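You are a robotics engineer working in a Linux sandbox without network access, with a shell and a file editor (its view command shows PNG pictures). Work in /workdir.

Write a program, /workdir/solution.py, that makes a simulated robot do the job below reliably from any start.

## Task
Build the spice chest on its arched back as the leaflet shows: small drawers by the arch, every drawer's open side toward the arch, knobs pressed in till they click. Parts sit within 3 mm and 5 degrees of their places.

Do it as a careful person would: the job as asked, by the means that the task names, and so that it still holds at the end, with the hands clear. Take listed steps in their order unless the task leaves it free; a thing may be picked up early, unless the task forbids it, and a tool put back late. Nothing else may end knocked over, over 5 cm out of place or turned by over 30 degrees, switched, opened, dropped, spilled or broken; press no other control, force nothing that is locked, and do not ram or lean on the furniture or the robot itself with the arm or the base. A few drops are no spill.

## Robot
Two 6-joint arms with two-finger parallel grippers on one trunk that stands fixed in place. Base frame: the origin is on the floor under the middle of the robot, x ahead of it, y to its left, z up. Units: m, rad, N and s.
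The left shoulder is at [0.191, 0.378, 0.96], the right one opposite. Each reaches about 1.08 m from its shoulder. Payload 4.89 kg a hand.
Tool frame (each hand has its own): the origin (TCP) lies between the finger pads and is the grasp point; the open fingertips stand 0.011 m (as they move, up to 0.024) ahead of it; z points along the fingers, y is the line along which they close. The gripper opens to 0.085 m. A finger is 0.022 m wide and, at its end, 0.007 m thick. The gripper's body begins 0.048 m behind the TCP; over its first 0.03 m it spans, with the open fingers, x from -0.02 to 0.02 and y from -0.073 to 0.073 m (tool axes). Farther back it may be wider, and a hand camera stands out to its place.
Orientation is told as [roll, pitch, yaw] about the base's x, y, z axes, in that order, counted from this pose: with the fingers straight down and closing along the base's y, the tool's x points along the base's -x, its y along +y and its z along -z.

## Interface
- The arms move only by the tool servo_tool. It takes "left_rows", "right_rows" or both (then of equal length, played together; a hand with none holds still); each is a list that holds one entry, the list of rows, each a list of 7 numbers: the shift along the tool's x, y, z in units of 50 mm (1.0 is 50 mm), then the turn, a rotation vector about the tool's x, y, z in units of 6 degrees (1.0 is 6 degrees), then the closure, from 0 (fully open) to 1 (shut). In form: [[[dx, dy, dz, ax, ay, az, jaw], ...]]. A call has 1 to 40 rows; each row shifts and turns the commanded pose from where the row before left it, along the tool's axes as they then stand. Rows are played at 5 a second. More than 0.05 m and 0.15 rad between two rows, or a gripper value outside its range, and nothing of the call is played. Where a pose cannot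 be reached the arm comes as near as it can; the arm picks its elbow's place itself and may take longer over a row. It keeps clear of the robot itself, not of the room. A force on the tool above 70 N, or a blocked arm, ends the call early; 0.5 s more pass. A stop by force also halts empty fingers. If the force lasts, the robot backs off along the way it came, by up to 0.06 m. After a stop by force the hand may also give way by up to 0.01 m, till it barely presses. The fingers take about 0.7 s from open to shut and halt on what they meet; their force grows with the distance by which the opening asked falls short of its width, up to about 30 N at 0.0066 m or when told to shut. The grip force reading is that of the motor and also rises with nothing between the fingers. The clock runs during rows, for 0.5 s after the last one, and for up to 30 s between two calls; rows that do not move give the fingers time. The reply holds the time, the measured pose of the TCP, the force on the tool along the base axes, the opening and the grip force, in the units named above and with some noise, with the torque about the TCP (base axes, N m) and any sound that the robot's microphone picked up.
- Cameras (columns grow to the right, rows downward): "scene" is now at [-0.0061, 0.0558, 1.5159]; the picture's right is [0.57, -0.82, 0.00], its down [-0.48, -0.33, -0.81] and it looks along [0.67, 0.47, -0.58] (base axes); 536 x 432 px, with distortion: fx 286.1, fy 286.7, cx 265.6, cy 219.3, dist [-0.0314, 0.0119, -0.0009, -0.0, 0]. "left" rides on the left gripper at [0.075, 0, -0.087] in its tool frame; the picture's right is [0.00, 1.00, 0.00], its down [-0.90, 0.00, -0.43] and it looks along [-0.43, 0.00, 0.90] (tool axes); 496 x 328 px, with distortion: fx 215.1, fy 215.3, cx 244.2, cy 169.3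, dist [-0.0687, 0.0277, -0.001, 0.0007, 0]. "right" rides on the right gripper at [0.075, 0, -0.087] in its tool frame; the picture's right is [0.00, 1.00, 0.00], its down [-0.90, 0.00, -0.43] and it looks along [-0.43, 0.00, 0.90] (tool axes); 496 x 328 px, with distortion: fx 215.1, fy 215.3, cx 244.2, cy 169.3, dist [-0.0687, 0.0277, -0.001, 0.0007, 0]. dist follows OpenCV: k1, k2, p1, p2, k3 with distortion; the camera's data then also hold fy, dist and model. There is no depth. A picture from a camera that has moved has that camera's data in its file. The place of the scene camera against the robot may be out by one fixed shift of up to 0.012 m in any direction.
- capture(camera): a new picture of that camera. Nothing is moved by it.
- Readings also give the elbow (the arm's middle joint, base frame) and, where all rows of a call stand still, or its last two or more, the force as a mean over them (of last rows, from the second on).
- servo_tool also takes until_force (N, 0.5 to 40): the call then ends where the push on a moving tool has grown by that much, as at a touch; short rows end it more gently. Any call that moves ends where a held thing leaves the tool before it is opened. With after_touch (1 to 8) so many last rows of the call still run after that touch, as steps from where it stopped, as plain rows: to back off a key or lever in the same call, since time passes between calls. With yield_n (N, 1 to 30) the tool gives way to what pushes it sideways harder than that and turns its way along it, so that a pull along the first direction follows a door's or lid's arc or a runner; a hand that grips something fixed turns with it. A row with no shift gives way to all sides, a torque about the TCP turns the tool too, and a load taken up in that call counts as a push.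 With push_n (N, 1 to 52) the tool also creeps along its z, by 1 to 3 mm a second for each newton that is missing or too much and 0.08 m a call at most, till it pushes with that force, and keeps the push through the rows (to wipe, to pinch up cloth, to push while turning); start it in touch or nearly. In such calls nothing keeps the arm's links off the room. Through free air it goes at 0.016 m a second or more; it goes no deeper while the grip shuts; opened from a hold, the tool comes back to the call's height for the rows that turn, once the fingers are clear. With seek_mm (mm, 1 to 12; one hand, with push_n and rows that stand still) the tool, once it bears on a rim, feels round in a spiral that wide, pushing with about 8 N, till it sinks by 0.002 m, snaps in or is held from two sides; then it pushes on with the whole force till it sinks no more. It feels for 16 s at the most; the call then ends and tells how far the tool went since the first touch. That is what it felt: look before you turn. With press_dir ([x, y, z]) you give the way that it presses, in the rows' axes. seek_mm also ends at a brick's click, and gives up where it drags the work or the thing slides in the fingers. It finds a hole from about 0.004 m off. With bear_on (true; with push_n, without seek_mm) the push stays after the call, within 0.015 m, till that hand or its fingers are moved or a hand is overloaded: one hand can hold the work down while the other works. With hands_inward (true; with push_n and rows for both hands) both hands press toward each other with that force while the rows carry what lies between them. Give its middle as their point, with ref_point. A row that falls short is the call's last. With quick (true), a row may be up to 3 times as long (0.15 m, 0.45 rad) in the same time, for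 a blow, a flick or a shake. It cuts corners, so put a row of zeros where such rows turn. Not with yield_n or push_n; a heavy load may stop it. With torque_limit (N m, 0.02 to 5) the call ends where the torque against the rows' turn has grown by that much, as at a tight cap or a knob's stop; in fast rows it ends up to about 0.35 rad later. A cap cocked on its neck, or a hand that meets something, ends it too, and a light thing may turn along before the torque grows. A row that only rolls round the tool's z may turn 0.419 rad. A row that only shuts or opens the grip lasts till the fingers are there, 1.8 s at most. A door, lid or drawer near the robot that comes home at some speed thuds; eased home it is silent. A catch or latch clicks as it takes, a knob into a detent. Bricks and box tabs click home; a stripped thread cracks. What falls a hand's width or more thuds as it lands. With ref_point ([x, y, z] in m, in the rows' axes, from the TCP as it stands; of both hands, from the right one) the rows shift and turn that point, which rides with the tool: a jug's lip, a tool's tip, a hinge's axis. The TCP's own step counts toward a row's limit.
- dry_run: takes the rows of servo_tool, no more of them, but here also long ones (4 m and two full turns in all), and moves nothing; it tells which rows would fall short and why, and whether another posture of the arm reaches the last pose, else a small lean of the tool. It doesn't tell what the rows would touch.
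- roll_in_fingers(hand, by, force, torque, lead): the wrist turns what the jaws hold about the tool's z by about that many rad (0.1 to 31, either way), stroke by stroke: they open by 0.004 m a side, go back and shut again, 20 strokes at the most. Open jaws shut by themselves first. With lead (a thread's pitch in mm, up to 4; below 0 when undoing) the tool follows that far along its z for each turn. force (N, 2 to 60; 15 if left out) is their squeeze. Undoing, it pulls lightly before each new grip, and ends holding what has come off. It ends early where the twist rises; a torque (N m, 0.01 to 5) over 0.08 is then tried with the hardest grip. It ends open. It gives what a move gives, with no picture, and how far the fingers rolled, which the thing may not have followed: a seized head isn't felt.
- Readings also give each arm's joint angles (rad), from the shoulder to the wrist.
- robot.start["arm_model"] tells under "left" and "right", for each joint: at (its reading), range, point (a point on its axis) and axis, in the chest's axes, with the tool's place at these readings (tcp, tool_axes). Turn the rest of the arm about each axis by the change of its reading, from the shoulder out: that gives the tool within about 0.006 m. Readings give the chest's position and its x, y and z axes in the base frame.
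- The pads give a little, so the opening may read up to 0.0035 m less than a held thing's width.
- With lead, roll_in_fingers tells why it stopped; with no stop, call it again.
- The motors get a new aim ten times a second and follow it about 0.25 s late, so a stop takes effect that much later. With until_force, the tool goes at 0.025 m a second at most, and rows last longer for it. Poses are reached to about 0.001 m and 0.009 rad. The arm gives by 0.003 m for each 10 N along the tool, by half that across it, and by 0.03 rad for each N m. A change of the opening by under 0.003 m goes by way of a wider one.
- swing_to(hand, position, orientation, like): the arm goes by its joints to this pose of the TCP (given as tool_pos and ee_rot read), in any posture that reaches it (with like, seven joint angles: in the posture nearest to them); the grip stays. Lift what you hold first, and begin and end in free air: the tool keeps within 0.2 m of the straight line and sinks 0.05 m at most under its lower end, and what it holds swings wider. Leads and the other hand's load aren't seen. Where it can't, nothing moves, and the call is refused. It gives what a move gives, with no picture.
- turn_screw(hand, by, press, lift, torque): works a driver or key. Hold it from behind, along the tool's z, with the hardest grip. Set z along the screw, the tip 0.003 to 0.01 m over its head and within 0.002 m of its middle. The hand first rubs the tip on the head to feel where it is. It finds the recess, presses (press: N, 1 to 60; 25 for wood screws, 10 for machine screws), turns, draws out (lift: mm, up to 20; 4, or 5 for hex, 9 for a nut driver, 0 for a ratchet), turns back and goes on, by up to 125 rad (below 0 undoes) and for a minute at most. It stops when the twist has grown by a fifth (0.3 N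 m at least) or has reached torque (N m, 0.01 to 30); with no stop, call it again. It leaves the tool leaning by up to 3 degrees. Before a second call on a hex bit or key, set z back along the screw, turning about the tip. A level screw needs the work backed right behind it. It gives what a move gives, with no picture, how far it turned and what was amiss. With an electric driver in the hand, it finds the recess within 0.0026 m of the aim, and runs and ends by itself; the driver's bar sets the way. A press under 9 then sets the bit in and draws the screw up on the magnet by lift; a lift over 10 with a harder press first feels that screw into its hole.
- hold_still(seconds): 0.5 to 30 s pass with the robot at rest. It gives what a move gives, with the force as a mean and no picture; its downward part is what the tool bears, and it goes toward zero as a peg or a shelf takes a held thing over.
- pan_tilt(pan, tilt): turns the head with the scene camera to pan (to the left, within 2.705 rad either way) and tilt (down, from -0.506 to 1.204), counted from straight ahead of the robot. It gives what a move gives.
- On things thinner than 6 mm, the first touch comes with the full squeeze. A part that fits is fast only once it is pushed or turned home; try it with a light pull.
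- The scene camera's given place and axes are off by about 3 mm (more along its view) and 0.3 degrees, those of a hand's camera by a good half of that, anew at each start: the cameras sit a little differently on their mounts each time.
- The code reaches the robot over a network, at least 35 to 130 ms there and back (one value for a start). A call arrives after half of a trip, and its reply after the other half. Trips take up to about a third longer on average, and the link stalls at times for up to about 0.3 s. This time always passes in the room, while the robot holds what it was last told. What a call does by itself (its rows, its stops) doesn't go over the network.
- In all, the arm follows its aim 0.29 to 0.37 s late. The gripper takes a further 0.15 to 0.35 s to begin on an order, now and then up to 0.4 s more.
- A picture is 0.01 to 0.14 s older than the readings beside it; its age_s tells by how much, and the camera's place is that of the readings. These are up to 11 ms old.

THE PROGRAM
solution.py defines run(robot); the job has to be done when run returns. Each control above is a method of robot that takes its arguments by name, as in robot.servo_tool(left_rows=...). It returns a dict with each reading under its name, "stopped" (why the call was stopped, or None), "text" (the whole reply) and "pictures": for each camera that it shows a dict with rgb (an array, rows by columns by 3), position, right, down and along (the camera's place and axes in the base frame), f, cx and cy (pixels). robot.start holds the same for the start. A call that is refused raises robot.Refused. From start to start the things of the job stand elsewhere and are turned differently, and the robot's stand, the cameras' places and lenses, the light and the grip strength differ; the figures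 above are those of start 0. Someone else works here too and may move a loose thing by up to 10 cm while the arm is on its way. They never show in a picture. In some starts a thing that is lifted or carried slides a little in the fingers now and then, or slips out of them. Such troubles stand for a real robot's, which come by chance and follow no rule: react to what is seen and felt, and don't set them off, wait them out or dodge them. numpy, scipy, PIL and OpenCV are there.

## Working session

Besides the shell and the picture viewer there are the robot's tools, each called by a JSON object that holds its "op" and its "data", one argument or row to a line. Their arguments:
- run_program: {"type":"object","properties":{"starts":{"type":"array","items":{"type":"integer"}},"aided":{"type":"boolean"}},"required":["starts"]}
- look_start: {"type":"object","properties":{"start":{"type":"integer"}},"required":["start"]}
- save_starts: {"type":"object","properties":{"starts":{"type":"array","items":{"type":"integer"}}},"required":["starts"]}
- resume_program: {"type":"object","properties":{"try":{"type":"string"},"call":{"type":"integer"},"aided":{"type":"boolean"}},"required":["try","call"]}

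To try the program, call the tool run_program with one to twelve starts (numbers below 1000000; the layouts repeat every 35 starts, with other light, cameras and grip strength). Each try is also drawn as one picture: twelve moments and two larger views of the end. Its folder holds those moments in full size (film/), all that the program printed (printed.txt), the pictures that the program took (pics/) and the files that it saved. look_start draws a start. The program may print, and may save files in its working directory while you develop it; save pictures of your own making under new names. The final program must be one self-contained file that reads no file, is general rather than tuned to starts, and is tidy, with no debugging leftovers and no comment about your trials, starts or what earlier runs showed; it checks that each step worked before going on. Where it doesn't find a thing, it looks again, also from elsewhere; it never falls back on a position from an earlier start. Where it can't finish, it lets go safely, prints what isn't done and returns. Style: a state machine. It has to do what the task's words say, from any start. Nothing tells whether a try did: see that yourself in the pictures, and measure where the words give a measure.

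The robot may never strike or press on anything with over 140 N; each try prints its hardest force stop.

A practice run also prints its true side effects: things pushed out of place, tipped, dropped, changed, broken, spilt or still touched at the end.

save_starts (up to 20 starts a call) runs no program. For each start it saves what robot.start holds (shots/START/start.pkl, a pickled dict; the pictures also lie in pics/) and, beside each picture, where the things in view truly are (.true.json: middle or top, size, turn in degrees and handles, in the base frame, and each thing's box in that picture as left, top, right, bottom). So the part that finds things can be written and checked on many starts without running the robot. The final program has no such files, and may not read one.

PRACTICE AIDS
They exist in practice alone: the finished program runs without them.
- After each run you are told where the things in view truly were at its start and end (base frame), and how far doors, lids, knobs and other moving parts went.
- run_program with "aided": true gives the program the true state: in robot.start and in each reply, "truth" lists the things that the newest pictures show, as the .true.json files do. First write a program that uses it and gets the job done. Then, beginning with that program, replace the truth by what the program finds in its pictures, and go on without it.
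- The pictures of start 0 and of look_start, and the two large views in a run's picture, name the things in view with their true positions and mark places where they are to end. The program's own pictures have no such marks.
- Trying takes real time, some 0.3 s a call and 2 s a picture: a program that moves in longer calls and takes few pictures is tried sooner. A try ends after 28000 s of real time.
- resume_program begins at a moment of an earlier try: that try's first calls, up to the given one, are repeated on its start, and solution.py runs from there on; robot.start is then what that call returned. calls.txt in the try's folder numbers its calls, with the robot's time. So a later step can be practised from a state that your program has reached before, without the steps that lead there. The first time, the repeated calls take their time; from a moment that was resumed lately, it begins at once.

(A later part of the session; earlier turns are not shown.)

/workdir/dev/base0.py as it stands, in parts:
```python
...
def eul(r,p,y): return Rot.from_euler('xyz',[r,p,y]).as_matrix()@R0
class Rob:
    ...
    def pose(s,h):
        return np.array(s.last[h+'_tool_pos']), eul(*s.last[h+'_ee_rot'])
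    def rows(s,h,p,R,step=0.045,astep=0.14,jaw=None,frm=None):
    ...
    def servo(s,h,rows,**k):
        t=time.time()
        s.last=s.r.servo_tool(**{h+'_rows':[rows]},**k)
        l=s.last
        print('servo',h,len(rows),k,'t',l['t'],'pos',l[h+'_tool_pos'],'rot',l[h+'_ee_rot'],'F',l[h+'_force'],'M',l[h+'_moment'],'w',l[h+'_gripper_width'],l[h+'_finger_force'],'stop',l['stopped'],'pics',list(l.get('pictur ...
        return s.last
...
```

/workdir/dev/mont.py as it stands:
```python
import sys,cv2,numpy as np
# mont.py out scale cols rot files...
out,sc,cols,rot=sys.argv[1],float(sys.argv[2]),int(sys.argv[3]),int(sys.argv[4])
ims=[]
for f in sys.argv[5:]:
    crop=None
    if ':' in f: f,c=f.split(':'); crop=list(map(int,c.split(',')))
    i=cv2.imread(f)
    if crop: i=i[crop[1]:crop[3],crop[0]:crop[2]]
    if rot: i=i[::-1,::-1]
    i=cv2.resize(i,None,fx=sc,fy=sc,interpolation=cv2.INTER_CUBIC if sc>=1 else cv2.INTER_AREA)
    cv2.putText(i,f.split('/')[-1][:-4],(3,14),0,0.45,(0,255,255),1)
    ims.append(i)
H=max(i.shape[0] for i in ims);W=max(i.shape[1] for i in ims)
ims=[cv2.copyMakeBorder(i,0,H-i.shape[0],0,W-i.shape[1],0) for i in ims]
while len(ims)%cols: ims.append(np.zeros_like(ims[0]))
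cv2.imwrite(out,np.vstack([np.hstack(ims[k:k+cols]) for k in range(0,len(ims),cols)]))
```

{"op": "run_program", "data": {
  "starts": [6]
}}

```text
start 6: the program ran to its end; ended at 60 s after 69 calls; force stops 0; side effects: none; picture: runs/006_start6/film.png
truly, at the start (base frame, m): arched chest back middle [0.752, -0.041, 0.75], turned -103.0 degrees; chest side middle [0.655, 0.212, 0.781], turned -180.0 degrees; chest side middle [0.7, 0.212, 0.781], turned -180.0 degrees; plain dovetailed board middle [0.745, 0.212, 0.781], turned -90.0 degrees; grooved dovetailed board middle [0.79, 0.212, 0.781], turned -90.0 degrees; chest shelf board middle [0.835, 0.212, 0.781], turned -90.0 degrees; chest divider middle [0.88, 0.257, 0.781], turned 0.0 degrees; chest divider middle [0.88, 0.167, 0.781], turned 0.0 degrees; wide spice drawer middle [0.655, -0.287, 0.775], turned -98.0 degrees; small spice drawer middle [0.743, -0.214, 0.775], turned -95.0 degrees; small spice drawer middle [0.741, -0.328, 0.775], turned 82.0 degrees; small spice drawer middle [0.736, -0.478, 0.775], turned 20.0 degrees; walnut drawer knob middle [0.912, -0.21, 0.755], turned -114.0 degrees; walnut drawer knob middle [0.807, -0.276, 0.748], turned 113.0 degrees; walnut drawer knob middle [0.965, -0.346, 0.755], turned 39.0 degrees; walnut drawer knob middle [0.924, -0.441, 0.755], turned -42.0 degrees
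truly, at the end (base frame, m): arched chest back middle [0.752, -0.041, 0.75], turned -103.0 degrees; chest side middle [0.655, 0.212, 0.781], turned -180.0 degrees; chest side middle [0.7, 0.212, 0.781], turned -180.0 degrees; plain dovetailed board middle [0.745, 0.212, 0.781], turned -90.0 degrees; grooved dovetailed board middle [0.79, 0.212, 0.781], turned -90.0 degrees; chest shelf board middle [0.835, 0.212, 0.781], turned -90.0 degrees; chest divider middle [0.88, 0.257, 0.781], turned 0.0 degrees; chest divider middle [0.88, 0.167, 0.781], turned 0.0 degrees; wide spice drawer middle [0.655, -0.287, 0.775], turned -98.0 degrees; small spice drawer middle [0.743, -0.214, 0.775], turned -95.0 degrees; small spice drawer middle [0.741, -0.328, 0.775], turned 82.0 degrees; small spice drawer middle [0.736, -0.478, 0.775], turned 20.0 degrees; walnut drawer knob middle [0.912, -0.21, 0.755], turned -114.0 degrees; walnut drawer knob middle [0.807, -0.276, 0.748], turned 113.0 degrees; walnut drawer knob middle [0.965, -0.346, 0.755], turned 39.0 degrees; walnut drawer knob middle [0.924, -0.441, 0.755], turned -42.0 degrees
rot [0.002, -0.01, 0.304] F [-0.5, -0.5, 0.0] M [-0.02, 0.01, 0.04] w 0.0853 0.1 stop None pics [] real 0.6
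servo left 1 {} t 57.2 pos [0.7202, 0.2493, 0.9502] rot [0.002, -0.01, 0.304] F [0.0, 0.2, 0.6] M [0.0, -0.01, -0.03] w 0.0853 0.0 stop None pics [] real 0.7
servo left 1 {} t 58.1 pos [0.7202, 0.2493, 0.9503] rot [0.002, -0.01, 0.304] F [0.3, 0.6, -0.3] M [0.02, 0.03, 0.01] w 0.0853 0.0 stop None pics [] real 0.5
servo left 1 {} t 59.0 pos [0.7202, 0.2493, 0.9502] rot [0.002, -0.01, 0.304] F [-0.1, -0.5, 0.0] M [-0.01, 0.0, 0.0] w 0.0853 0.0 stop None pics [] real 0.5
cap x ['stopped', 'text', 'taken', 'pictures', 'last'] taken real 0.8
{'position': array([0.648 , 0.2264, 1.0369]), 'right': array([-0.2992,  0.9541,  0.0032]), 'down': array([0.8579, 0.2676, 0.4386]), 'along': array([ 0.4177,  0.1341, -0.8986])}
cap x ['stopped', 'text', 'taken', 'pictures', 'last'] taken real 0.5
{'position': array([0.648 , 0.2264, 1.0369]), 'right': array([-0.2992,  0.9541,  0.0032]), 'down': array([0.8579, 0.2676, 0.4386]), 'along': array([ 0.4177,  0.1341, -0.8986])}
cap x ['stopped', 'text', 'taken', 'pictures', 'last'] taken real 0.5
{'position': array([0.648 , 0.2264, 1.0369]), 'right': array([-0.2992,  0.9541,  0.0032]), 'down': array([0.858 , 0.2676, 0.4386]), 'along': array([ 0.4177,  0.1341, -0.8986])}
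{'stopped': None, 'text': 'left hand would fall short: row 1 (row 1: joint 3 at its end (1 is at the shoulder); short by 0.257 m and 0.0 rad; no clear posture reaches the last pose from here)', 'left hand would fall short': 'row 1 (row 1: joint 3 at its end (1 is at the shoulder); short by 0.257 m and 0.0 rad; no clear posture reaches the last pose from here)', 'pictures': {}}
t: 60.2
left_tool_pos: [0.7202, 0.2493, 0.9502]
left_ee_rot: [0.002, -0.01, 0.304]
left_force: [0.1, 0.3, -0.6]
left_mean force: [0.29, 0.18, -0.03]
left_moment: [0.01, 0.0, 0.0]
left_gripper_width: 0.0853
left_finger_force: 0.0
left_joint angles: [0.058, 0.494, 0.0, 1.449, 1.951, 1.576, 0.361]
left_elbow: [0.2612, 0.4016, 1.3346]
right_tool_pos: [0.5224, -0.3093, 1.051]
right_ee_rot: [0.0, 0.0, 0.0]
right_force: [0.8, -0.6, 0.0]
right_mean force: [-0.07, -0.04, -0.01]
right_moment: [0.0, 0.02, 0.0]
right_gripper_width: 0.0853
right_finger_force: 0.1
right_joint angles: [-0.051, -0.059, 0.0, 1.864, 1.806, 1.571, -0.051]
right_elbow: [0.0344, -0.4131, 1.3834]
chest position: [0.0, -0.0, 0.96]
chest axes: [[1.0, 0.0, 0.0], [0.0, 1.0, 0.0], [0.0, 0.0, 1.0]]
head pan, tilt: [-0.077, 0.782]
```

```bash
cd /workdir; sed -E 's/servo left [0-9]+ \{\} //; s/ F \[.*//' runs/006_start6/printed.txt | head -72
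```

```text
t 1.7 pos [0.718, 0.2519, 0.9494] rot [-0.003, 0.003, 0.297]
t 2.6 pos [0.7178, 0.2518, 0.9494] rot [-0.003, 0.002, 0.295]
t 3.5 pos [0.7177, 0.2518, 0.9494] rot [-0.003, 0.002, 0.295]
t 4.4 pos [0.7177, 0.2518, 0.9494] rot [-0.003, 0.002, 0.295]
correct
t 5.3 pos [0.7207, 0.2496, 0.9502] rot [0.006, -0.002, 0.304]
t 6.2 pos [0.7207, 0.2497, 0.9503] rot [-0.003, 0.002, 0.304]
t 7.2 pos [0.7207, 0.2496, 0.9494] rot [-0.004, 0.002, 0.295]
t 8.1 pos [0.7199, 0.2497, 0.9505] rot [0.005, -0.002, 0.303]
x steps .2
t 9.0 pos [0.7199, 0.2497, 0.9504] rot [0.005, -0.002, 0.303]
t 9.9 pos [0.7199, 0.2497, 0.9505] rot [0.005, -0.002, 0.303]
t 10.8 pos [0.7199, 0.2497, 0.9505] rot [0.005, -0.002, 0.303]
t 11.7 pos [0.7199, 0.2497, 0.9504] rot [0.005, -0.002, 0.303]
t 12.6 pos [0.7199, 0.2497, 0.9504] rot [0.005, -0.002, 0.303]
t 13.5 pos [0.7189, 0.2491, 0.9503] rot [0.005, -0.002, 0.303]
t 14.4 pos [0.719, 0.2492, 0.9502] rot [0.005, -0.002, 0.303]
t 15.3 pos [0.719, 0.2492, 0.9502] rot [0.005, -0.002, 0.303]
t 16.2 pos [0.72, 0.2489, 0.9502] rot [0.005, -0.002, 0.303]
t 17.1 pos [0.72, 0.2489, 0.9503] rot [0.005, -0.002, 0.303]
y steps .2
t 18.0 pos [0.7202, 0.25, 0.9503] rot [0.003, -0.002, 0.303]
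t 18.9 pos [0.7201, 0.2499, 0.9503] rot [0.005, -0.002, 0.303]
t 19.8 pos [0.7201, 0.2499, 0.9503] rot [0.005, -0.002, 0.303]
t 20.8 pos [0.7201, 0.2499, 0.9503] rot [0.005, -0.002, 0.303]
t 21.7 pos [0.7201, 0.2499, 0.9503] rot [0.005, -0.002, 0.303]
t 22.6 pos [0.7202, 0.2499, 0.9503] rot [0.005, -0.002, 0.303]
t 23.5 pos [0.7201, 0.2499, 0.9503] rot [0.005, -0.002, 0.303]
t 24.4 pos [0.7201, 0.2499, 0.9503] rot [0.005, -0.002, 0.303]
t 25.3 pos [0.7201, 0.2499, 0.9503] rot [0.005, -0.002, 0.303]
t 26.2 pos [0.7201, 0.2499, 0.9503] rot [0.005, -0.002, 0.303]
rz steps .002
t 27.1 pos [0.7201, 0.2489, 0.9503] rot [0.005, -0.002, 0.303]
t 28.0 pos [0.7201, 0.2489, 0.9503] rot [0.005, -0.002, 0.295]
t 28.9 pos [0.72, 0.2501, 0.9504] rot [0.003, -0.002, 0.295]
t 29.8 pos [0.7199, 0.2501, 0.9504] rot [0.005, -0.002, 0.295]
t 30.7 pos [0.7201, 0.2491, 0.9512] rot [0.005, -0.002, 0.295]
t 31.6 pos [0.7199, 0.249, 0.9503] rot [0.005, -0.002, 0.295]
t 32.5 pos [0.721, 0.2498, 0.9502] rot [0.005, -0.002, 0.295]
t 33.4 pos [0.7208, 0.2495, 0.9503] rot [0.005, -0.002, 0.295]
t 34.4 pos [0.7208, 0.2495, 0.9503] rot [0.005, -0.002, 0.295]
t 35.3 pos [0.7195, 0.2497, 0.9505] rot [0.003, -0.002, 0.304]
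t 36.2 pos [0.7195, 0.2497, 0.9504] rot [0.005, -0.002, 0.304]
t 37.1 pos [0.7195, 0.2497, 0.9504] rot [0.005, -0.002, 0.304]
ry steps .002
t 38.0 pos [0.7195, 0.2497, 0.9504] rot [0.005, -0.002, 0.304]
t 38.9 pos [0.7195, 0.2497, 0.9504] rot [0.005, -0.002, 0.304]
t 39.8 pos [0.7195, 0.2497, 0.9504] rot [0.005, -0.002, 0.304]
t 40.7 pos [0.7196, 0.2497, 0.9504] rot [0.005, -0.002, 0.304]
t 41.6 pos [0.7195, 0.2497, 0.9503] rot [0.007, 0.007, 0.304]
t 42.5 pos [0.7197, 0.2498, 0.9514] rot [0.007, 0.007, 0.304]
t 43.4 pos [0.7207, 0.2496, 0.9506] rot [0.005, -0.002, 0.304]
t 44.3 pos [0.7196, 0.2499, 0.9508] rot [0.003, -0.002, 0.304]
t 45.2 pos [0.7196, 0.2499, 0.9507] rot [0.005, -0.002, 0.304]
t 46.1 pos [0.7196, 0.2499, 0.9513] rot [0.005, -0.002, 0.304]
t 47.0 pos [0.7196, 0.2499, 0.9513] rot [0.005, -0.002, 0.304]
t 48.0 pos [0.7202, 0.2498, 0.9513] rot [0.001, -0.01, 0.304]
rx steps .002
t 48.9 pos [0.7202, 0.2498, 0.9512] rot [0.001, -0.01, 0.304]
t 49.8 pos [0.7202, 0.2498, 0.9512] rot [0.001, -0.01, 0.304]
t 50.7 pos [0.7202, 0.2498, 0.9512] rot [0.001, -0.01, 0.304]
t 51.6 pos [0.7202, 0.25, 0.9502] rot [0.001, -0.01, 0.304]
t 52.6 pos [0.7202, 0.2499, 0.9503] rot [-0.007, -0.007, 0.305]
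t 53.5 pos [0.7202, 0.2495, 0.9503] rot [-0.007, -0.007, 0.304]
t 54.5 pos [0.7202, 0.2495, 0.9503] rot [-0.007, -0.007, 0.304]
t 55.4 pos [0.7201, 0.2494, 0.9513] rot [0.002, -0.01, 0.304]
t 56.3 pos [0.7202, 0.2494, 0.9512] rot [0.002, -0.01, 0.304]
t 57.2 pos [0.7202, 0.2493, 0.9502] rot [0.002, -0.01, 0.304]
t 58.1 pos [0.7202, 0.2493, 0.9503] rot [0.002, -0.01, 0.304]
t 59.0 pos [0.7202, 0.2493, 0.9502] rot [0.002, -0.01, 0.304]
cap x ['stopped', 'text', 'taken', 'pictures', 'last'] taken real 0.8
{'position': array([0.648 , 0.2264, 1.0369]), 'right': array([-0.2992,  0.9541,  0.0032]), 'down': array([0.8579, 0.2676, 0.4386]), 'along': array([ 0.4177,  0.1341, -0.8986])}
```

```bash
cd /workdir; cat dev/base0.py - > solution.py <<'EOF'
def run(robot):
    r=Rob(robot)
    h='left'
    Z=[0,0,0,0,0,0,0]
    cmd=r.pose(h)
    def rep(tag,p,R):
        a,B=r.pose(h)
        print('#',tag,'t',r.last['t'],'err mm',np.round((a-p)*1e3,1),'mrad',np.round(Rot.from_matrix(B@R.T).as_rotvec()*1e3,0),r.last[h+'_joint angles'])
    def go(tag,p,R,nz=0,fromcmd=True,step=0.045):
        nonlocal cmd
        p=np.array(p)
        r.servo(h,r.rows(h,p,R,step=step,frm=cmd if fromcmd else None)+[Z]*nz); cmd=(p,R); rep(tag,p,R)
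    E=eul(0,0,0)
    go('trans',[0.72,0.25,0.95],E)
    go('zero',[0.72,0.25,0.95],E,4)
    go('trans+z',[0.55,0.15,1.0],E,4)
    go('rot',[0.55,0.15,1.0],eul(0,0,1.0))
    go('zero',[0.55,0.15,1.0],eul(0,0,1.0),4)
    go('rot+z',[0.55,0.15,1.0],E,4)
    go('both',[0.75,0.35,0.95],eul(0,0,0.95))
    go('zero',[0.75,0.35,0.95],eul(0,0,0.95),4)
    go('meas',[0.75,0.35,0.95],eul(0,0,0.95),0,False)
    go('both+z',[0.55,0.15,1.0],E,4)
    go('meas',[0.55,0.15,1.0],E,0,False)
    go('trans',[0.72,0.1,0.95],E)
    for i in range(14): go('x.3',[0.72+0.0003*(i+1),0.1,0.95],E)
    go('meas',[0.72,0.1,0.97],E,0,False)
    for i in range(8): go('x1.3',[0.72+0.0013*(i+1),0.1,0.97],E)
    for i in range(12): go('yaw3',[0.72,0.1,0.97],eul(0,0,0.003*(i+1)))
    for i in range(8): go('z10',[0.72,0.1,0.97-0.01*(i+1)],eul(0,0,0.036))
    for i in range(8):
        go('away',[0.72,0.1,0.97],eul(0.03,0.03,0.03),0,False)
        go('back',[0.72,0.1,0.95],eul(0.001*i,0.001*i,0.001*i),0,False)
EOF
```

```text
(no output)
```

{"op": "run_program", "data": {
  "starts": [6],
  "aided": true
}}

```text
start 6: the program ran to its end; ended at 77 s after 71 calls; force stops 0; side effects: none; picture: runs/007_start6/film.png
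truly, at the start (base frame, m): arched chest back middle [0.752, -0.041, 0.75], turned -103.0 degrees; chest side middle [0.655, 0.212, 0.781], turned -180.0 degrees; chest side middle [0.7, 0.212, 0.781], turned -180.0 degrees; plain dovetailed board middle [0.745, 0.212, 0.781], turned -90.0 degrees; grooved dovetailed board middle [0.79, 0.212, 0.781], turned -90.0 degrees; chest shelf board middle [0.835, 0.212, 0.781], turned -90.0 degrees; chest divider middle [0.88, 0.257, 0.781], turned 0.0 degrees; chest divider middle [0.88, 0.167, 0.781], turned 0.0 degrees; wide spice drawer middle [0.655, -0.287, 0.775], turned -98.0 degrees; small spice drawer middle [0.743, -0.214, 0.775], turned -95.0 degrees; small spice drawer middle [0.741, -0.328, 0.775], turned 82.0 degrees; small spice drawer middle [0.736, -0.478, 0.775], turned 20.0 degrees; walnut drawer knob middle [0.912, -0.21, 0.755], turned -114.0 degrees; walnut drawer knob middle [0.807, -0.276, 0.748], turned 113.0 degrees; walnut drawer knob middle [0.965, -0.346, 0.755], turned 39.0 degrees; walnut drawer knob middle [0.924, -0.441, 0.755], turned -42.0 degrees
truly, at the end (base frame, m): arched chest back middle [0.752, -0.041, 0.75], turned -103.0 degrees; chest side middle [0.655, 0.212, 0.781], turned -180.0 degrees; chest side middle [0.7, 0.212, 0.781], turned -180.0 degrees; plain dovetailed board middle [0.745, 0.212, 0.781], turned -90.0 degrees; grooved dovetailed board middle [0.79, 0.212, 0.781], turned -90.0 degrees; chest shelf board middle [0.835, 0.212, 0.781], turned -90.0 degrees; chest divider middle [0.88, 0.257, 0.781], turned 0.0 degrees; chest divider middle [0.88, 0.167, 0.781], turned 0.0 degrees; wide spice drawer middle [0.655, -0.287, 0.775], turned -98.0 degrees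; small spice drawer middle [0.743, -0.214, 0.775], turned -95.0 degrees; small spice drawer middle [0.741, -0.328, 0.775], turned 82.0 degrees; small spice drawer middle [0.736, -0.478, 0.775], turned 20.0 degrees; walnut drawer knob middle [0.912, -0.21, 0.755], turned -114.0 degrees; walnut drawer knob middle [0.807, -0.276, 0.748], turned 113.0 degrees; walnut drawer knob middle [0.965, -0.346, 0.755], turned 39.0 degrees; walnut drawer knob middle [0.924, -0.441, 0.755], turned -42.0 degrees
0853 0.1 stop None pics [] real 0.5
# away t 69.1 err mm [ 0.1  0.8 -1.2] mrad [-6. -4. -4.] [0.272, 0.623, 0.0, 1.182, 1.772, 1.587, 0.298]
servo left 1 {} t 70.0 pos [0.72, 0.0999, 0.9509] rot [0.006, 0.004, 0.009] F [-0.4, 0.4, 0.0] M [-0.02, -0.02, -0.02] w 0.0853 0.0 stop None pics [] real 0.5
# back t 70.0 err mm [ 0.  -0.1  0.9] mrad [3. 1. 6.] [0.269, 0.62, 0.0, 1.241, 1.857, 1.574, 0.278]
servo left 1 {} t 70.9 pos [0.7206, 0.1013, 0.9692] rot [0.026, 0.031, 0.019] F [-0.2, 0.1, -0.1] M [0.04, 0.02, 0.02] w 0.0853 0.0 stop None pics [] real 1.0
# away t 70.9 err mm [ 0.6  1.3 -0.8] mrad [ -4.   1. -11.] [0.272, 0.627, 0.0, 1.175, 1.765, 1.587, 0.291]
servo left 1 {} t 71.8 pos [0.7183, 0.0993, 0.9508] rot [0.007, 0.007, 0.011] F [0.6, -0.1, -0.3] M [0.01, 0.01, 0.0] w 0.0853 0.1 stop None pics [] real 0.5
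# back t 71.8 err mm [-1.7 -0.7  0.8] mrad [3. 3. 7.] [0.271, 0.62, 0.0, 1.243, 1.854, 1.576, 0.281]
servo left 1 {} t 72.8 pos [0.7197, 0.0997, 0.9706] rot [0.03, 0.024, 0.026] F [-0.1, -0.4, 0.6] M [-0.05, 0.01, -0.02] w 0.0853 0.0 stop None pics [] real 0.5
# away t 72.8 err mm [-0.3 -0.3  0.6] mrad [ 0. -6. -4.] [0.276, 0.623, 0.0, 1.176, 1.768, 1.592, 0.302]
servo left 1 {} t 73.7 pos [0.7206, 0.101, 0.9486] rot [0.002, 0.009, 0.007] F [0.3, 0.2, 0.4] M [0.02, 0.02, -0.01] w 0.0853 0.1 stop None pics [] real 0.6
# back t 73.7 err mm [ 0.6  1.  -1.4] mrad [-3.  4.  2.] [0.267, 0.623, 0.0, 1.241, 1.855, 1.571, 0.274]
servo left 1 {} t 74.6 pos [0.72, 0.0984, 0.9705] rot [0.031, 0.025, 0.028] F [-0.3, 0.6, 0.3] M [-0.01, 0.0, 0.0] w 0.0853 0.0 stop None pics [] real 0.5
# away t 74.6 err mm [ 0.  -1.6  0.5] mrad [ 1. -5. -2.] [0.278, 0.627, 0.0, 1.173, 1.766, 1.593, 0.304]
servo left 1 {} t 75.5 pos [0.7213, 0.0995, 0.9508] rot [0.012, 0.009, 0.009] F [0.0, -0.1, -0.3] M [0.01, 0.0, 0.0] w 0.0853 0.0 stop None pics [] real 0.5
# back t 75.5 err mm [ 1.3 -0.5  0.8] mrad [6. 3. 3.] [0.271, 0.627, 0.0, 1.229, 1.845, 1.58, 0.279]
servo left 1 {} t 76.4 pos [0.7199, 0.1004, 0.9707] rot [0.025, 0.028, 0.028] F [-0.4, -0.8, -0.3] M [-0.02, 0.02, 0.01] w 0.0853 0.0 stop None pics [] real 1.0
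# away t 76.4 err mm [-0.1  0.4  0.7] mrad [-5. -2. -2.] [0.272, 0.623, 0.0, 1.176, 1.765, 1.585, 0.3]
servo left 1 {} t 77.3 pos [0.7201, 0.0991, 0.9498] rot [0.005, 0.014, 0.01] F [0.0, -0.5, -0.2] M [0.03, -0.02, 0.01] w 0.0853 0.0 stop None pics [] real 0.6
# back t 77.3 err mm [ 0.1 -0.9 -0.2] mrad [-2.  7.  3.] [0.269, 0.627, 0.0, 1.232, 1.843, 1.573, 0.279]
```

```bash
cd /workdir; grep '^#' runs/007_start6/printed.txt | sed 's/, 0.0,/,/; s/  */ /g'
```

```text
# trans t 1.7 err mm [-1.9 2.4 -0.9] mrad [-2. 3. 0.] [0.051, 0.494, 1.45, 1.941, 1.569, 0.051]
# zero t 3.4 err mm [-2.3 2.1 -0.9] mrad [0. 0. 0.] [0.051, 0.492, 1.454, 1.946, 1.571, 0.051]
# trans+z t 5.9 err mm [-3. 1.1 -0.1] mrad [0. 0. 0.] [0.262, 0.171, 1.756, 1.927, 1.571, 0.262]
# rot t 8.2 err mm [-0.9 0.8 -0.1] mrad [1. 2. 2.] [0.26, 0.176, 1.749, 1.925, 1.571, 1.264]
# zero t 9.9 err mm [-0.9 0.8 -0.1] mrad [ 1. 2. -0.] [0.26, 0.176, 1.749, 1.925, 1.571, 1.26]
# rot+z t 13.0 err mm [ 0.1 0. -0.4] mrad [0. 0. 2.] [0.262, 0.18, 1.747, 1.927, 1.571, 0.264]
# both t 15.1 err mm [ 0.4 -1.3 0.4] mrad [3. 0. 1.] [-0.091, 0.525, 1.396, 1.922, 1.573, 0.862]
# zero t 16.8 err mm [ 0.1 -1.7 0.4] mrad [ 3. -1. -1.] [-0.089, 0.525, 1.4, 1.927, 1.574, 0.86]
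# meas t 17.8 err mm [0.1 0.1 0.3] mrad [-5. -0. 0.] [-0.096, 0.524, 1.4, 1.925, 1.566, 0.855]
# both+z t 20.7 err mm [1.1 1. 1.3] mrad [-5. 2. 5.] [0.257, 0.178, 1.744, 1.922, 1.566, 0.262]
# meas t 21.6 err mm [-0.9 0. -1. ] mrad [ 3. 2. -3.] [0.264, 0.178, 1.749, 1.925, 1.573, 0.26]
# trans t 23.3 err mm [-1.7 0.8 -2.4] mrad [ 3. 4. -3.] [0.269, 0.618, 1.255, 1.868, 1.574, 0.264]
# x.3 t 24.2 err mm [-2.3 0.8 -1.2] mrad [ 3. 2. -3.] [0.269, 0.614, 1.257, 1.869, 1.573, 0.265]
# x.3 t 25.1 err mm [-2.5 0.9 -1.3] mrad [ 3. 2. -3.] [0.269, 0.614, 1.257, 1.869, 1.573, 0.265]
# x.3 t 26.0 err mm [-1.6 0.8 -1.2] mrad [ 3. 2. -3.] [0.267, 0.618, 1.253, 1.868, 1.573, 0.264]
# x.3 t 26.9 err mm [-1.9 0.8 -1.2] mrad [ 3. 2. -3.] [0.267, 0.618, 1.253, 1.868, 1.573, 0.264]
# x.3 t 27.8 err mm [-1.3 0.7 -1.3] mrad [ 3. 2. -3.] [0.267, 0.62, 1.248, 1.866, 1.573, 0.264]
# x.3 t 28.7 err mm [-1.6 0.7 -1.2] mrad [ 3. 2. -3.] [0.267, 0.62, 1.248, 1.866, 1.573, 0.264]
# x.3 t 29.6 err mm [-0.9 0.8 -1.1] mrad [ 3. 2. -3.] [0.267, 0.621, 1.244, 1.864, 1.573, 0.264]
# x.3 t 30.5 err mm [-1.3 0.7 -1. ] mrad [ 3. 2. -3.] [0.267, 0.621, 1.244, 1.864, 1.573, 0.264]
# x.3 t 31.4 err mm [-1.6 0.7 -1. ] mrad [ 3. 2. -3.] [0.267, 0.621, 1.244, 1.864, 1.573, 0.264]
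# x.3 t 32.4 err mm [-0.8 0.6 -1.2] mrad [ 3. 2. -3.] [0.267, 0.625, 1.241, 1.862, 1.573, 0.264]
# x.3 t 33.3 err mm [-1.2 0.6 -1.1] mrad [ 3. 2. -3.] [0.267, 0.625, 1.241, 1.864, 1.573, 0.264]
# x.3 t 34.2 err mm [-1.5 0.6 -1.1] mrad [ 3. 2. -3.] [0.267, 0.625, 1.241, 1.862, 1.573, 0.264]
# x.3 t 35.1 err mm [-1.8 0.6 -1.1] mrad [ 3. 2. -3.] [0.267, 0.625, 1.241, 1.862, 1.573, 0.264]
# x.3 t 36.0 err mm [-1.1 0.6 -1.3] mrad [ 3. 2. -3.] [0.267, 0.627, 1.237, 1.862, 1.573, 0.264]
# meas t 36.9 err mm [-0.1 -0.2 0.1] mrad [ 3. 2. -3.] [0.269, 0.606, 1.215, 1.819, 1.573, 0.265]
# x1.3 t 37.8 err mm [-0.2 -0.3 0.3] mrad [ 3. 2. -3.] [0.269, 0.609, 1.21, 1.817, 1.573, 0.265]
# x1.3 t 38.7 err mm [-0.5 -0.4 0.2] mrad [ 3. 2. -3.] [0.269, 0.611, 1.206, 1.815, 1.573, 0.265]
# x1.3 t 39.6 err mm [-0.6 -0.4 0.2] mrad [ 3. 2. -3.] [0.269, 0.613, 1.203, 1.813, 1.573, 0.264]
# x1.3 t 40.5 err mm [ 0. -0.4 0. ] mrad [ 3. 2. -3.] [0.267, 0.618, 1.194, 1.81, 1.573, 0.264]
# x1.3 t 41.5 err mm [0. 0.3 1.2] mrad [ 3. 2. -3.] [0.265, 0.62, 1.19, 1.808, 1.573, 0.262]
# x1.3 t 42.4 err mm [ 0.5 -1.1 0.1] mrad [ 3. 2. -3.] [0.267, 0.627, 1.182, 1.805, 1.573, 0.264]
# x1.3 t 43.3 err mm [ 0. -0.9 0.4] mrad [ 3. 2. -3.] [0.267, 0.627, 1.18, 1.805, 1.573, 0.264]
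# x1.3 t 44.2 err mm [ 0.5 -0.4 0.4] mrad [ 3. 2. -3.] [0.265, 0.63, 1.173, 1.801, 1.573, 0.262]
# yaw3 t 45.1 err mm [-0.3 0.1 -0.2] mrad [ 4. 0. -1.] [0.269, 0.604, 1.218, 1.822, 1.573, 0.271]
# yaw3 t 46.0 err mm [ 0. -0.2 0.8] mrad [ 2. 0. -1.] [0.269, 0.604, 1.216, 1.82, 1.573, 0.274]
# yaw3 t 46.9 err mm [ 0. -0.1 0.8] mrad [ 2. 0. -4.] [0.269, 0.604, 1.216, 1.82, 1.573, 0.274]
# yaw3 t 47.8 err mm [ 0. -0.1 0.8] mrad [ 2. 0. -7.] [0.269, 0.604, 1.216, 1.82, 1.573, 0.274]
# yaw3 t 48.7 err mm [ 0. -0.1 0.8] mrad [ 2. 0. -1.] [0.269, 0.604, 1.216, 1.82, 1.573, 0.283]
# yaw3 t 49.6 err mm [ 0. -0.1 0.8] mrad [ 2. 0. -4.] [0.269, 0.604, 1.216, 1.82, 1.573, 0.283]
# yaw3 t 50.5 err mm [-1. -0.7 0.7] mrad [2. 0. 2.] [0.271, 0.604, 1.218, 1.82, 1.573, 0.293]
# yaw3 t 51.4 err mm [-0.7 -0.4 0.5] mrad [ 2. 0. -1.] [0.269, 0.604, 1.218, 1.82, 1.573, 0.291]
# yaw3 t 52.3 err mm [-0.7 -0.4 0.6] mrad [ 2. 0. -4.] [0.269, 0.604, 1.218, 1.82, 1.573, 0.291]
# yaw3 t 53.2 err mm [ 0.1 -0.5 0.6] mrad [2. 0. 1.] [0.269, 0.606, 1.215, 1.819, 1.573, 0.3]
# yaw3 t 54.1 err mm [ 0.1 -0.5 0.5] mrad [ 2. 0. -2.] [0.269, 0.606, 1.215, 1.819, 1.573, 0.3]
# yaw3 t 55.0 err mm [ 0.1 -0.5 0.6] mrad [ 2. 0. -5.] [0.269, 0.606, 1.215, 1.819, 1.573, 0.3]
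# z10 t 56.0 err mm [-1.7 0.5 1.2] mrad [ 2. 0. -5.] [0.269, 0.607, 1.237, 1.843, 1.573, 0.3]
# z10 t 56.9 err mm [-1.4 -0.5 1.2] mrad [ 2. 0. -5.] [0.269, 0.616, 1.25, 1.864, 1.573, 0.3]
# z10 t 57.8 err mm [-0.3 -0.6 1.2] mrad [ 2. 0. -5.] [0.269, 0.625, 1.26, 1.883, 1.573, 0.3]
# z10 t 58.7 err mm [-0.2 0.4 1.3] mrad [ 2. 0. -5.] [0.267, 0.632, 1.276, 1.906, 1.573, 0.298]
# z10 t 59.6 err mm [-0.1 0.6 1.5] mrad [ 2. 0. -5.] [0.267, 0.641, 1.288, 1.929, 1.573, 0.298]
# z10 t 60.5 err mm [0. 0.4 1.2] mrad [ 2. 0. -5.] [0.267, 0.649, 1.3, 1.948, 1.573, 0.298]
# z10 t 61.4 err mm [-1.1 0.7 1.1] mrad [ 2. 0. -5.] [0.269, 0.656, 1.316, 1.972, 1.573, 0.298]
# z10 t 62.3 err mm [-0.7 0.4 0.8] mrad [ 2. 0. -5.] [0.269, 0.667, 1.326, 1.993, 1.573, 0.3]
# away t 63.4 err mm [ 2.1 0.4 -1.3] mrad [-6. -6. 1.] [0.272, 0.627, 1.176, 1.773, 1.587, 0.304]
# back t 64.5 err mm [-1.2 -1.2 0.8] mrad [3. 4. 4.] [0.271, 0.62, 1.244, 1.859, 1.574, 0.276]
# away t 65.4 err mm [-0.1 -0.9 0.1] mrad [ 0. -4. -2.] [0.276, 0.625, 1.175, 1.766, 1.59, 0.304]
# back t 66.3 err mm [0.2 1.3 0.6] mrad [-1. 1. -1.] [0.265, 0.616, 1.248, 1.864, 1.571, 0.267]
# away t 67.3 err mm [-0.2 -0.4 0.7] mrad [-0. -0. -2.] [0.276, 0.627, 1.171, 1.759, 1.59, 0.304]
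# back t 68.2 err mm [-0.5 -0.1 -0.9] mrad [5. 5. 7.] [0.269, 0.621, 1.243, 1.857, 1.574, 0.278]
# away t 69.1 err mm [ 0.1 0.8 -1.2] mrad [-6. -4. -4.] [0.272, 0.623, 1.182, 1.772, 1.587, 0.298]
# back t 70.0 err mm [ 0. -0.1 0.9] mrad [3. 1. 6.] [0.269, 0.62, 1.241, 1.857, 1.574, 0.278]
# away t 70.9 err mm [ 0.6 1.3 -0.8] mrad [ -4. 1. -11.] [0.272, 0.627, 1.175, 1.765, 1.587, 0.291]
# back t 71.8 err mm [-1.7 -0.7 0.8] mrad [3. 3. 7.] [0.271, 0.62, 1.243, 1.854, 1.576, 0.281]
# away t 72.8 err mm [-0.3 -0.3 0.6] mrad [ 0. -6. -4.] [0.276, 0.623, 1.176, 1.768, 1.592, 0.302]
# back t 73.7 err mm [ 0.6 1. -1.4] mrad [-3. 4. 2.] [0.267, 0.623, 1.241, 1.855, 1.571, 0.274]
# away t 74.6 err mm [ 0. -1.6 0.5] mrad [ 1. -5. -2.] [0.278, 0.627, 1.173, 1.766, 1.593, 0.304]
# back t 75.5 err mm [ 1.3 -0.5 0.8] mrad [6. 3. 3.] [0.271, 0.627, 1.229, 1.845, 1.58, 0.279]
# away t 76.4 err mm [-0.1 0.4 0.7] mrad [-5. -2. -2.] [0.272, 0.623, 1.176, 1.765, 1.585, 0.3]
# back t 77.3 err mm [ 0.1 -0.9 -0.2] mrad [-2. 7. 3.] [0.269, 0.627, 1.232, 1.843, 1.573, 0.279]
```

```bash
cd /workdir
mkdir -p dev/src; cat > dev/core1.py <<'EOF'
import numpy as np, cv2, pickle, time
from scipy.spatial.transform import Rotation
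UP=np.array([0.,0,1]); FINGERS_DOWN=np.diag([-1.,1,-1])
CAM_AT=np.array([0.075,0,-0.087]); CAM_ALONG=np.array([-0.4297,0,0.903])
def unit(v): v=np.asarray(v,float); return v/np.linalg.norm(v)
def turn(v): return Rotation.from_rotvec(v).as_matrix()
def rotvec(R): return Rotation.from_matrix(R).as_rotvec()
def pose(p=(0,0,0),R=np.eye(3)):
    T=np.eye(4); T[:3,:3]=R; T[:3,3]=p; return T
def inv(T): return pose(-T[:3,:3].T@T[:3,3],T[:3,:3].T)
def down(yaw,pitch=0.,roll=0.): return Rotation.from_euler('xyz',[roll,pitch,yaw]).as_matrix()@FINGERS_DOWN
def log(*a):
    with open('log.txt','a') as f: print(*a,file=f)
class Arm:
    def __init__(s,link,name):
        s.link=link; s.name=name; s.side=1 if name=='left' else -1; s.jaw=0.
        s.base=np.array([0.06,0.42*s.side,0.96])
    def get(s,k): return s.link.last[s.name+'_'+k]
    @property
    def T(s):
        r,p,y=s.get('ee_rot'); return pose(s.get('tool_pos'),down(y,p,r))
    def frame(s,p,z):
        d=p-0.242*z-s.base
        az=np.arctan2(d[1],d[0])+s.side*np.arcsin(min(1,0.134/np.hypot(d[0],d[1])))
        m=np.array([-np.sin(az),np.cos(az),0]); w=unit(np.cross(z,m))
        return d,az,m,w
    def joints(s,T):
        z=T[:3,2]; d,az,m,w=s.frame(T[:3,3],z); u=np.cross(m,UP)
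        a,b=(d-0.1*w)@u,(d-0.1*w)[2]
        spin=np.arctan2(np.cross(-w,T[:3,0])@-z,-w@T[:3,0])
        return np.hypot(a,b),spin
    def path(s,A,B,step=0.045,astep=0.14):
        sa,sb=s.joints(A)[1],s.joints(B)[1]
        ax=np.cross(A[:3,2],B[:3,2]); n=np.linalg.norm(ax)
        ax=ax/max(n,1e-9)*np.arctan2(n,A[:3,2]@B[:3,2])
        def at(t):
            p=A[:3,3]*(1-t)+B[:3,3]*t; z=turn(ax*t)@A[:3,2]
            x=turn(-z*(sa*(1-t)+sb*t))@-s.frame(p,z)[3]
            return pose(p,np.c_[x,np.cross(z,x),z])
        n=max(1,int(np.ceil(np.linalg.norm(B[:3,3]-A[:3,3])/step)))
        while True:
            P=[at(i/n) for i in range(n+1)]
            worst=max(np.linalg.norm(rotvec(a[:3,:3].T@b[:3,:3])) for a,b in zip(P,P[1:]))
            if worst<=astep: return P[1:]
            n=max(n+1,int(n*worst/astep))
    def servo(s,rows,**k):
        l=s.link.last=s.link.robot.servo_tool(**{s.name+'_rows':[rows]},**k); h=s.name
        log('servo',h,len(rows),k,'t',l['t'],l[h+'_tool_pos'],l[h+'_ee_rot'],'F',l.get(h+'_mean force',l[h+'_force']),'M',l[h+'_moment'],'w',l[h+'_gripper_width'],l[h+'_finger_force'],l['stopped'],
          {a:b for a,b in l.items() if not a.startswith(('left_','right_','chest','head','left j','right j')) and a not in('t','text','stopped','pictures','truth')})
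        return l
    def move(s,*goals,step=0.045,rest=0,**k):
        P=[s.T]
        for G in goals:
            r,sp=s.joints(G)
            if r>0.815 or abs(sp)>2.96: log('UNREACH',r,sp)
            P+=s.path(P[-1],G,step)
        rows=[]
        for a,b in zip(P,P[1:]):
            D=inv(a)@b; rows.append([*(D[:3,3]/0.05).tolist(),*(rotvec(D[:3,:3])/np.radians(6)).tolist(),s.jaw])
        rows+=[[0,0,0,0,0,0,s.jaw]]*rest
        for i in range(0,len(rows),40): l=s.servo(rows[i:i+40],**k)
        return l
    def settle(s,G,tol=0.0007,atol=0.006,n=5):
        for i in range(n):
            D=inv(s.T)@G
            if np.abs(D[:3,3]).max()<tol and np.abs(rotvec(D[:3,:3])).max()<atol: break
            s.move(G)
    def grip(s,width,n=3):
        s.jaw=float(np.clip(1-width/0.085,0,1)); s.servo([[0,0,0,0,0,0,s.jaw]]*n)
    def view(s,target,dist,yaw=0.,elev=90.):
        R=down(yaw,np.radians(elev)-np.arccos(0.4297))
        return pose(np.array(target)-dist*R@CAM_ALONG-R@CAM_AT,R)
    def cap(s,name):
        r=s.link.robot.capture(camera=s.name); r['last']={k:v for k,v in s.link.last.items() if k!='pictures'}
        pickle.dump(r,open(f'c{s.link.n:02d}_{name}.pkl','wb')); 
        cv2.imwrite(f'c{s.link.n:02d}_{name}.png',r['pictures'][s.name]['rgb'][...,::-1]); log('cap',s.link.n,name); s.link.n+=1
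        return r
    def look(s,name,*a):
        s.move(s.view(*a),rest=2); return s.cap(name)
class Link:
    def __init__(s,robot): s.robot=robot; s.last=robot.start; s.n=0
EOF
cat dev/core1.py - > solution.py <<'EOF'
def run(robot):
    k=Link(robot); L=Arm(k,'left'); R=Arm(k,'right')
    R.move(pose([0.55,-0.4,1.0],down(0)))
    B=[0.752,-0.041,0.75]
    L.look('back',B,0.26,0,80)
    L.look('back',B,0.26,-1.5,75)
    L.look('back',B,0.26,-2.8,65)
    L.look('back',B,0.28,1.5,55)
    L.look('rack',[0.77,0.212,0.816],0.2,1.57,85)
    L.look('rack',[0.67,0.212,0.816],0.16,0.6,70)
    L.look('rack',[0.72,0.212,0.816],0.16,0,70)
    L.look('rack',[0.83,0.212,0.816],0.16,0,80)
    L.look('rack',[0.77,0.28,0.816],0.16,-1.57,60)
    L.look('rack',[0.77,0.212,0.816],0.2,-2.8,65)
    L.move(pose([0.655,0.212,0.9],down(np.pi/2)))
    R.look('back',B,0.26,0,80)
    R.look('back',B,0.26,1.5,75)
    R.look('back',B,0.26,2.8,65)
    R.look('back',B,0.28,-1.5,55)
    R.look('dr',[0.72,-0.28,0.81],0.2,0,85)
    R.look('dr',[0.76,-0.28,0.78],0.2,2.9,55)
    R.look('dr',[0.736,-0.478,0.78],0.18,-1.2,50)
    R.look('kn',[0.83,-0.276,0.75],0.21,0,80)
    R.look('kn',[0.912,-0.21,0.755],0.2,0,70)
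    R.look('kn',[0.912,-0.21,0.755],0.15,0,50)
    R.move(pose([0.8,-0.25,0.95],down(0)),pose([0.6,-0.2,0.95],down(1.57)))
    for x in (0.655,0.79,0.835,0.88):
        y=0.212 if x<0.87 else 0.257
        L.grip(0.03)
        G=pose([x,y,0.86],down(np.pi/2)); L.move(G); L.settle(G)
        G=pose([x,y,0.812],down(np.pi/2)); L.move(G,step=0.02); L.settle(G)
        L.cap('pre'); L.grip(0); L.cap('held')
        L.move(pose([x,y,0.9],down(np.pi/2)),step=0.02)
        L.move(pose([0.62,0.15,1.05],down(np.pi/2)),rest=2); L.cap('held')
        R.look('end',[0.62,0.06 if x<0.87 else 0.12,0.99],0.17,1.2,-15)
        if x<0.7:
            L.move(pose([0.62,0.15,1.05],down(0,0,-0.9)),rest=2)
            R.look('under',[0.62,0.10,1.01],0.15,1.57,-25)
            R.move(R.view([0.62,0.06,0.99],0.17,1.2,-15))
        L.move(pose([0.62,0.15,1.05],down(0)),rest=2)
        R.look('face',[0.62,0.15,1.01],0.16,1.57,0)
        R.move(R.view([0.62,0.06,0.99],0.17,1.2,-15))
        G=pose([x,y,0.9],down(np.pi/2)); L.move(G)
        G=pose([x,y,0.835],down(np.pi/2)); L.move(G); L.settle(G)
        L.move(pose([x,y,0.808],down(np.pi/2)),step=0.005,until_force=8)
        L.grip(0.03); L.move(pose([x,y,0.87],down(np.pi/2)))
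EOF
```

```text
(no output)
```

{"op": "run_program", "data": {
  "starts": [6],
  "aided": true
}}

```text
start 6: the program ran to its end; ended at 216 s after 138 calls; force stops 0; side effects: none; picture: runs/008_start6/film.png
truly, at the start (base frame, m): arched chest back middle [0.752, -0.041, 0.75], turned -103.0 degrees; chest side middle [0.655, 0.212, 0.781], turned -180.0 degrees; chest side middle [0.7, 0.212, 0.781], turned -180.0 degrees; plain dovetailed board middle [0.745, 0.212, 0.781], turned -90.0 degrees; grooved dovetailed board middle [0.79, 0.212, 0.781], turned -90.0 degrees; chest shelf board middle [0.835, 0.212, 0.781], turned -90.0 degrees; chest divider middle [0.88, 0.257, 0.781], turned 0.0 degrees; chest divider middle [0.88, 0.167, 0.781], turned 0.0 degrees; wide spice drawer middle [0.655, -0.287, 0.775], turned -98.0 degrees; small spice drawer middle [0.743, -0.214, 0.775], turned -95.0 degrees; small spice drawer middle [0.741, -0.328, 0.775], turned 82.0 degrees; small spice drawer middle [0.736, -0.478, 0.775], turned 20.0 degrees; walnut drawer knob middle [0.912, -0.21, 0.755], turned -114.0 degrees; walnut drawer knob middle [0.807, -0.276, 0.748], turned 113.0 degrees; walnut drawer knob middle [0.965, -0.346, 0.755], turned 39.0 degrees; walnut drawer knob middle [0.924, -0.441, 0.755], turned -42.0 degrees
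truly, at the end (base frame, m): arched chest back middle [0.752, -0.041, 0.75], turned -103.0 degrees; chest side middle [0.655, 0.21, 0.781], turned 180.0 degrees; chest side middle [0.7, 0.212, 0.781], turned -180.0 degrees; plain dovetailed board middle [0.745, 0.212, 0.781], turned -90.0 degrees; grooved dovetailed board middle [0.79, 0.208, 0.781], turned -90.0 degrees; chest shelf board middle [0.835, 0.211, 0.781], turned -90.0 degrees; chest divider middle [0.879, 0.258, 0.781], turned 0.0 degrees; chest divider middle [0.88, 0.167, 0.781], turned 0.0 degrees; wide spice drawer middle [0.655, -0.287, 0.775], turned -98.0 degrees; small spice drawer middle [0.743, -0.214, 0.775], turned -95.0 degrees; small spice drawer middle [0.736, -0.478, 0.775], turned 20.0 degrees; walnut drawer knob middle [0.965, -0.346, 0.755], turned 39.0 degrees; leaflet middle [1.041, -0.051, 0.873], turned -91.0 degrees
```

```bash
cd /workdir; D=runs/008_start6; grep -nE "UNREACH|until|\{'" $D/log.txt | cut -c1-400; grep -A3 -E "cap .* pre" $D/log.txt | cut -c1-200; ls $D/*.png | xargs -n1 basename | tr '\n' ' '
```

```text
69:servo left 6 {'until_force': 8} t 122.3 [0.6562, 0.2114, 0.8219] [-0.002, 0.0, 1.573] F [0.3, 0.2, 1.4] M [0.02, -0.01, 0.01] w 0.0121 34.1 stopped in row 6 (left hand): the force on the tool changed by as much as was asked; the commanded pose now lies on the row's line, as far along as the tool got {'stopped in row 6 (left hand)': "the force on the tool changed by as much as was asked; the com
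93:servo left 6 {'until_force': 8} t 154.9 [0.7891, 0.2127, 0.822] [0.002, 0.002, 1.573] F [0.6, -0.3, 1.2] M [0.13, -0.01, 0.0] w 0.0119 34.1 stopped in row 6 (left hand): the force on the tool changed by as much as was asked; the commanded pose now lies on the row's line, as far along as the tool got {'stopped in row 6 (left hand)': "the force on the tool changed by as much as was asked; the com
115:servo left 6 {'until_force': 8} t 184.0 [0.8346, 0.2116, 0.8113] [-0.003, 0.002, 1.576] F [-0.9, 0.0, 7.0] M [0.22, 0.11, 0.04] w 0.0098 33.8 None {}
136:servo left 6 {'until_force': 8} t 213.0 [0.8798, 0.2577, 0.8116] [0.005, 0.0, 1.574] F [0.9, -0.1, 1.0] M [0.0, -0.01, 0.01] w 0.008 33.9 stopped in row 6 (left hand): the force on the tool changed by as much as was asked; the commanded pose now lies on the row's line, as far along as the tool got {'stopped in row 6 (left hand)': "the force on the tool changed by as much as was asked; the comm
cap 20 pre
servo left 3 {} t 94.2 [0.655, 0.2121, 0.8117] [0.005, 0.002, 1.575] F [-0.12, -0.13, 0.34] M [-0.03, 0.01, -0.01] w 0.0121 33.4 None {}
cap 21 held
servo left 5 {} t 96.0 [0.6557, 0.2124, 0.9007] [0.002, 0.002, 1.574] F [0.3, -0.5, -0.6] M [-0.02, 0.0, 0.0] w 0.0121 33.1 None {}
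--
cap 26 pre
servo left 3 {} t 134.7 [0.7904, 0.2125, 0.812] [-0.004, 0.0, 1.573] F [-0.71, 0.08, 0.71] M [-0.02, 0.04, -0.03] w 0.0119 34.0 None {}
cap 27 held
servo left 5 {} t 136.4 [0.7895, 0.2124, 0.9005] [0.002, 0.0, 1.564] F [0.6, 0.0, -0.8] M [0.0, -0.01, -0.02] w 0.0119 33.3 None {}
--
cap 31 pre
servo left 3 {} t 164.5 [0.8355, 0.2127, 0.8114] [-0.005, 0.002, 1.572] F [-0.09, -0.1, 0.03] M [0.02, 0.04, 0.01] w 0.0098 33.6 None {}
cap 32 held
servo left 5 {} t 166.3 [0.8352, 0.2105, 0.9] [0.0, 0.002, 1.573] F [-0.7, 0.0, -1.2] M [-0.01, -0.02, 0.0] w 0.0098 33.6 None {}
--
cap 36 pre
servo left 3 {} t 193.7 [0.8799, 0.257, 0.8118] [0.007, 0.0, 1.569] F [-0.14, -0.03, 0.23] M [0.03, 0.02, -0.02] w 0.008 33.7 None {}
cap 37 held
servo left 5 {} t 195.4 [0.8812, 0.2556, 0.9002] [-0.002, 0.0, 1.569] F [0.0, 0.0, -0.4] M [0.02, -0.01, 0.0] w 0.008 33.6 None {}
c00_back.png c01_back.png c02_back.png c03_back.png c04_rack.png c05_rack.png c06_rack.png c07_rack.png c08_rack.png c09_rack.png c10_back.png c11_back.png c12_back.png c13_back.png c14_dr.png c15_dr.png c16_dr.png c17_kn.png c18_kn.png c19_kn.png c20_pre.png c21_held.png c22_held.png c23_end.png c24_under.png c25_face.png c26_pre.png c27_held.png c28_held.png c29_end.png c30_face.png c31_pre.png c32_held.png c33_held.png c34_end.png c35_face.png c36_pre.png c37_held.png c38_held.png c39_end.png c40_face.png film.png 
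```

```bash
cd /workdir; D=runs/008_start6; python3 dev/mont.py v/a.png 1.2 3 1 $D/c2[0-5]*.png $D/c28*.png $D/c29*.png $D/c30*.png $D/c34*.png $D/c35*.png $D/c40*.png; python3 dev/mont.py v/b.png 1.2 3 1 $D/c1[4-9]*.png
```

```text
(no output)
```

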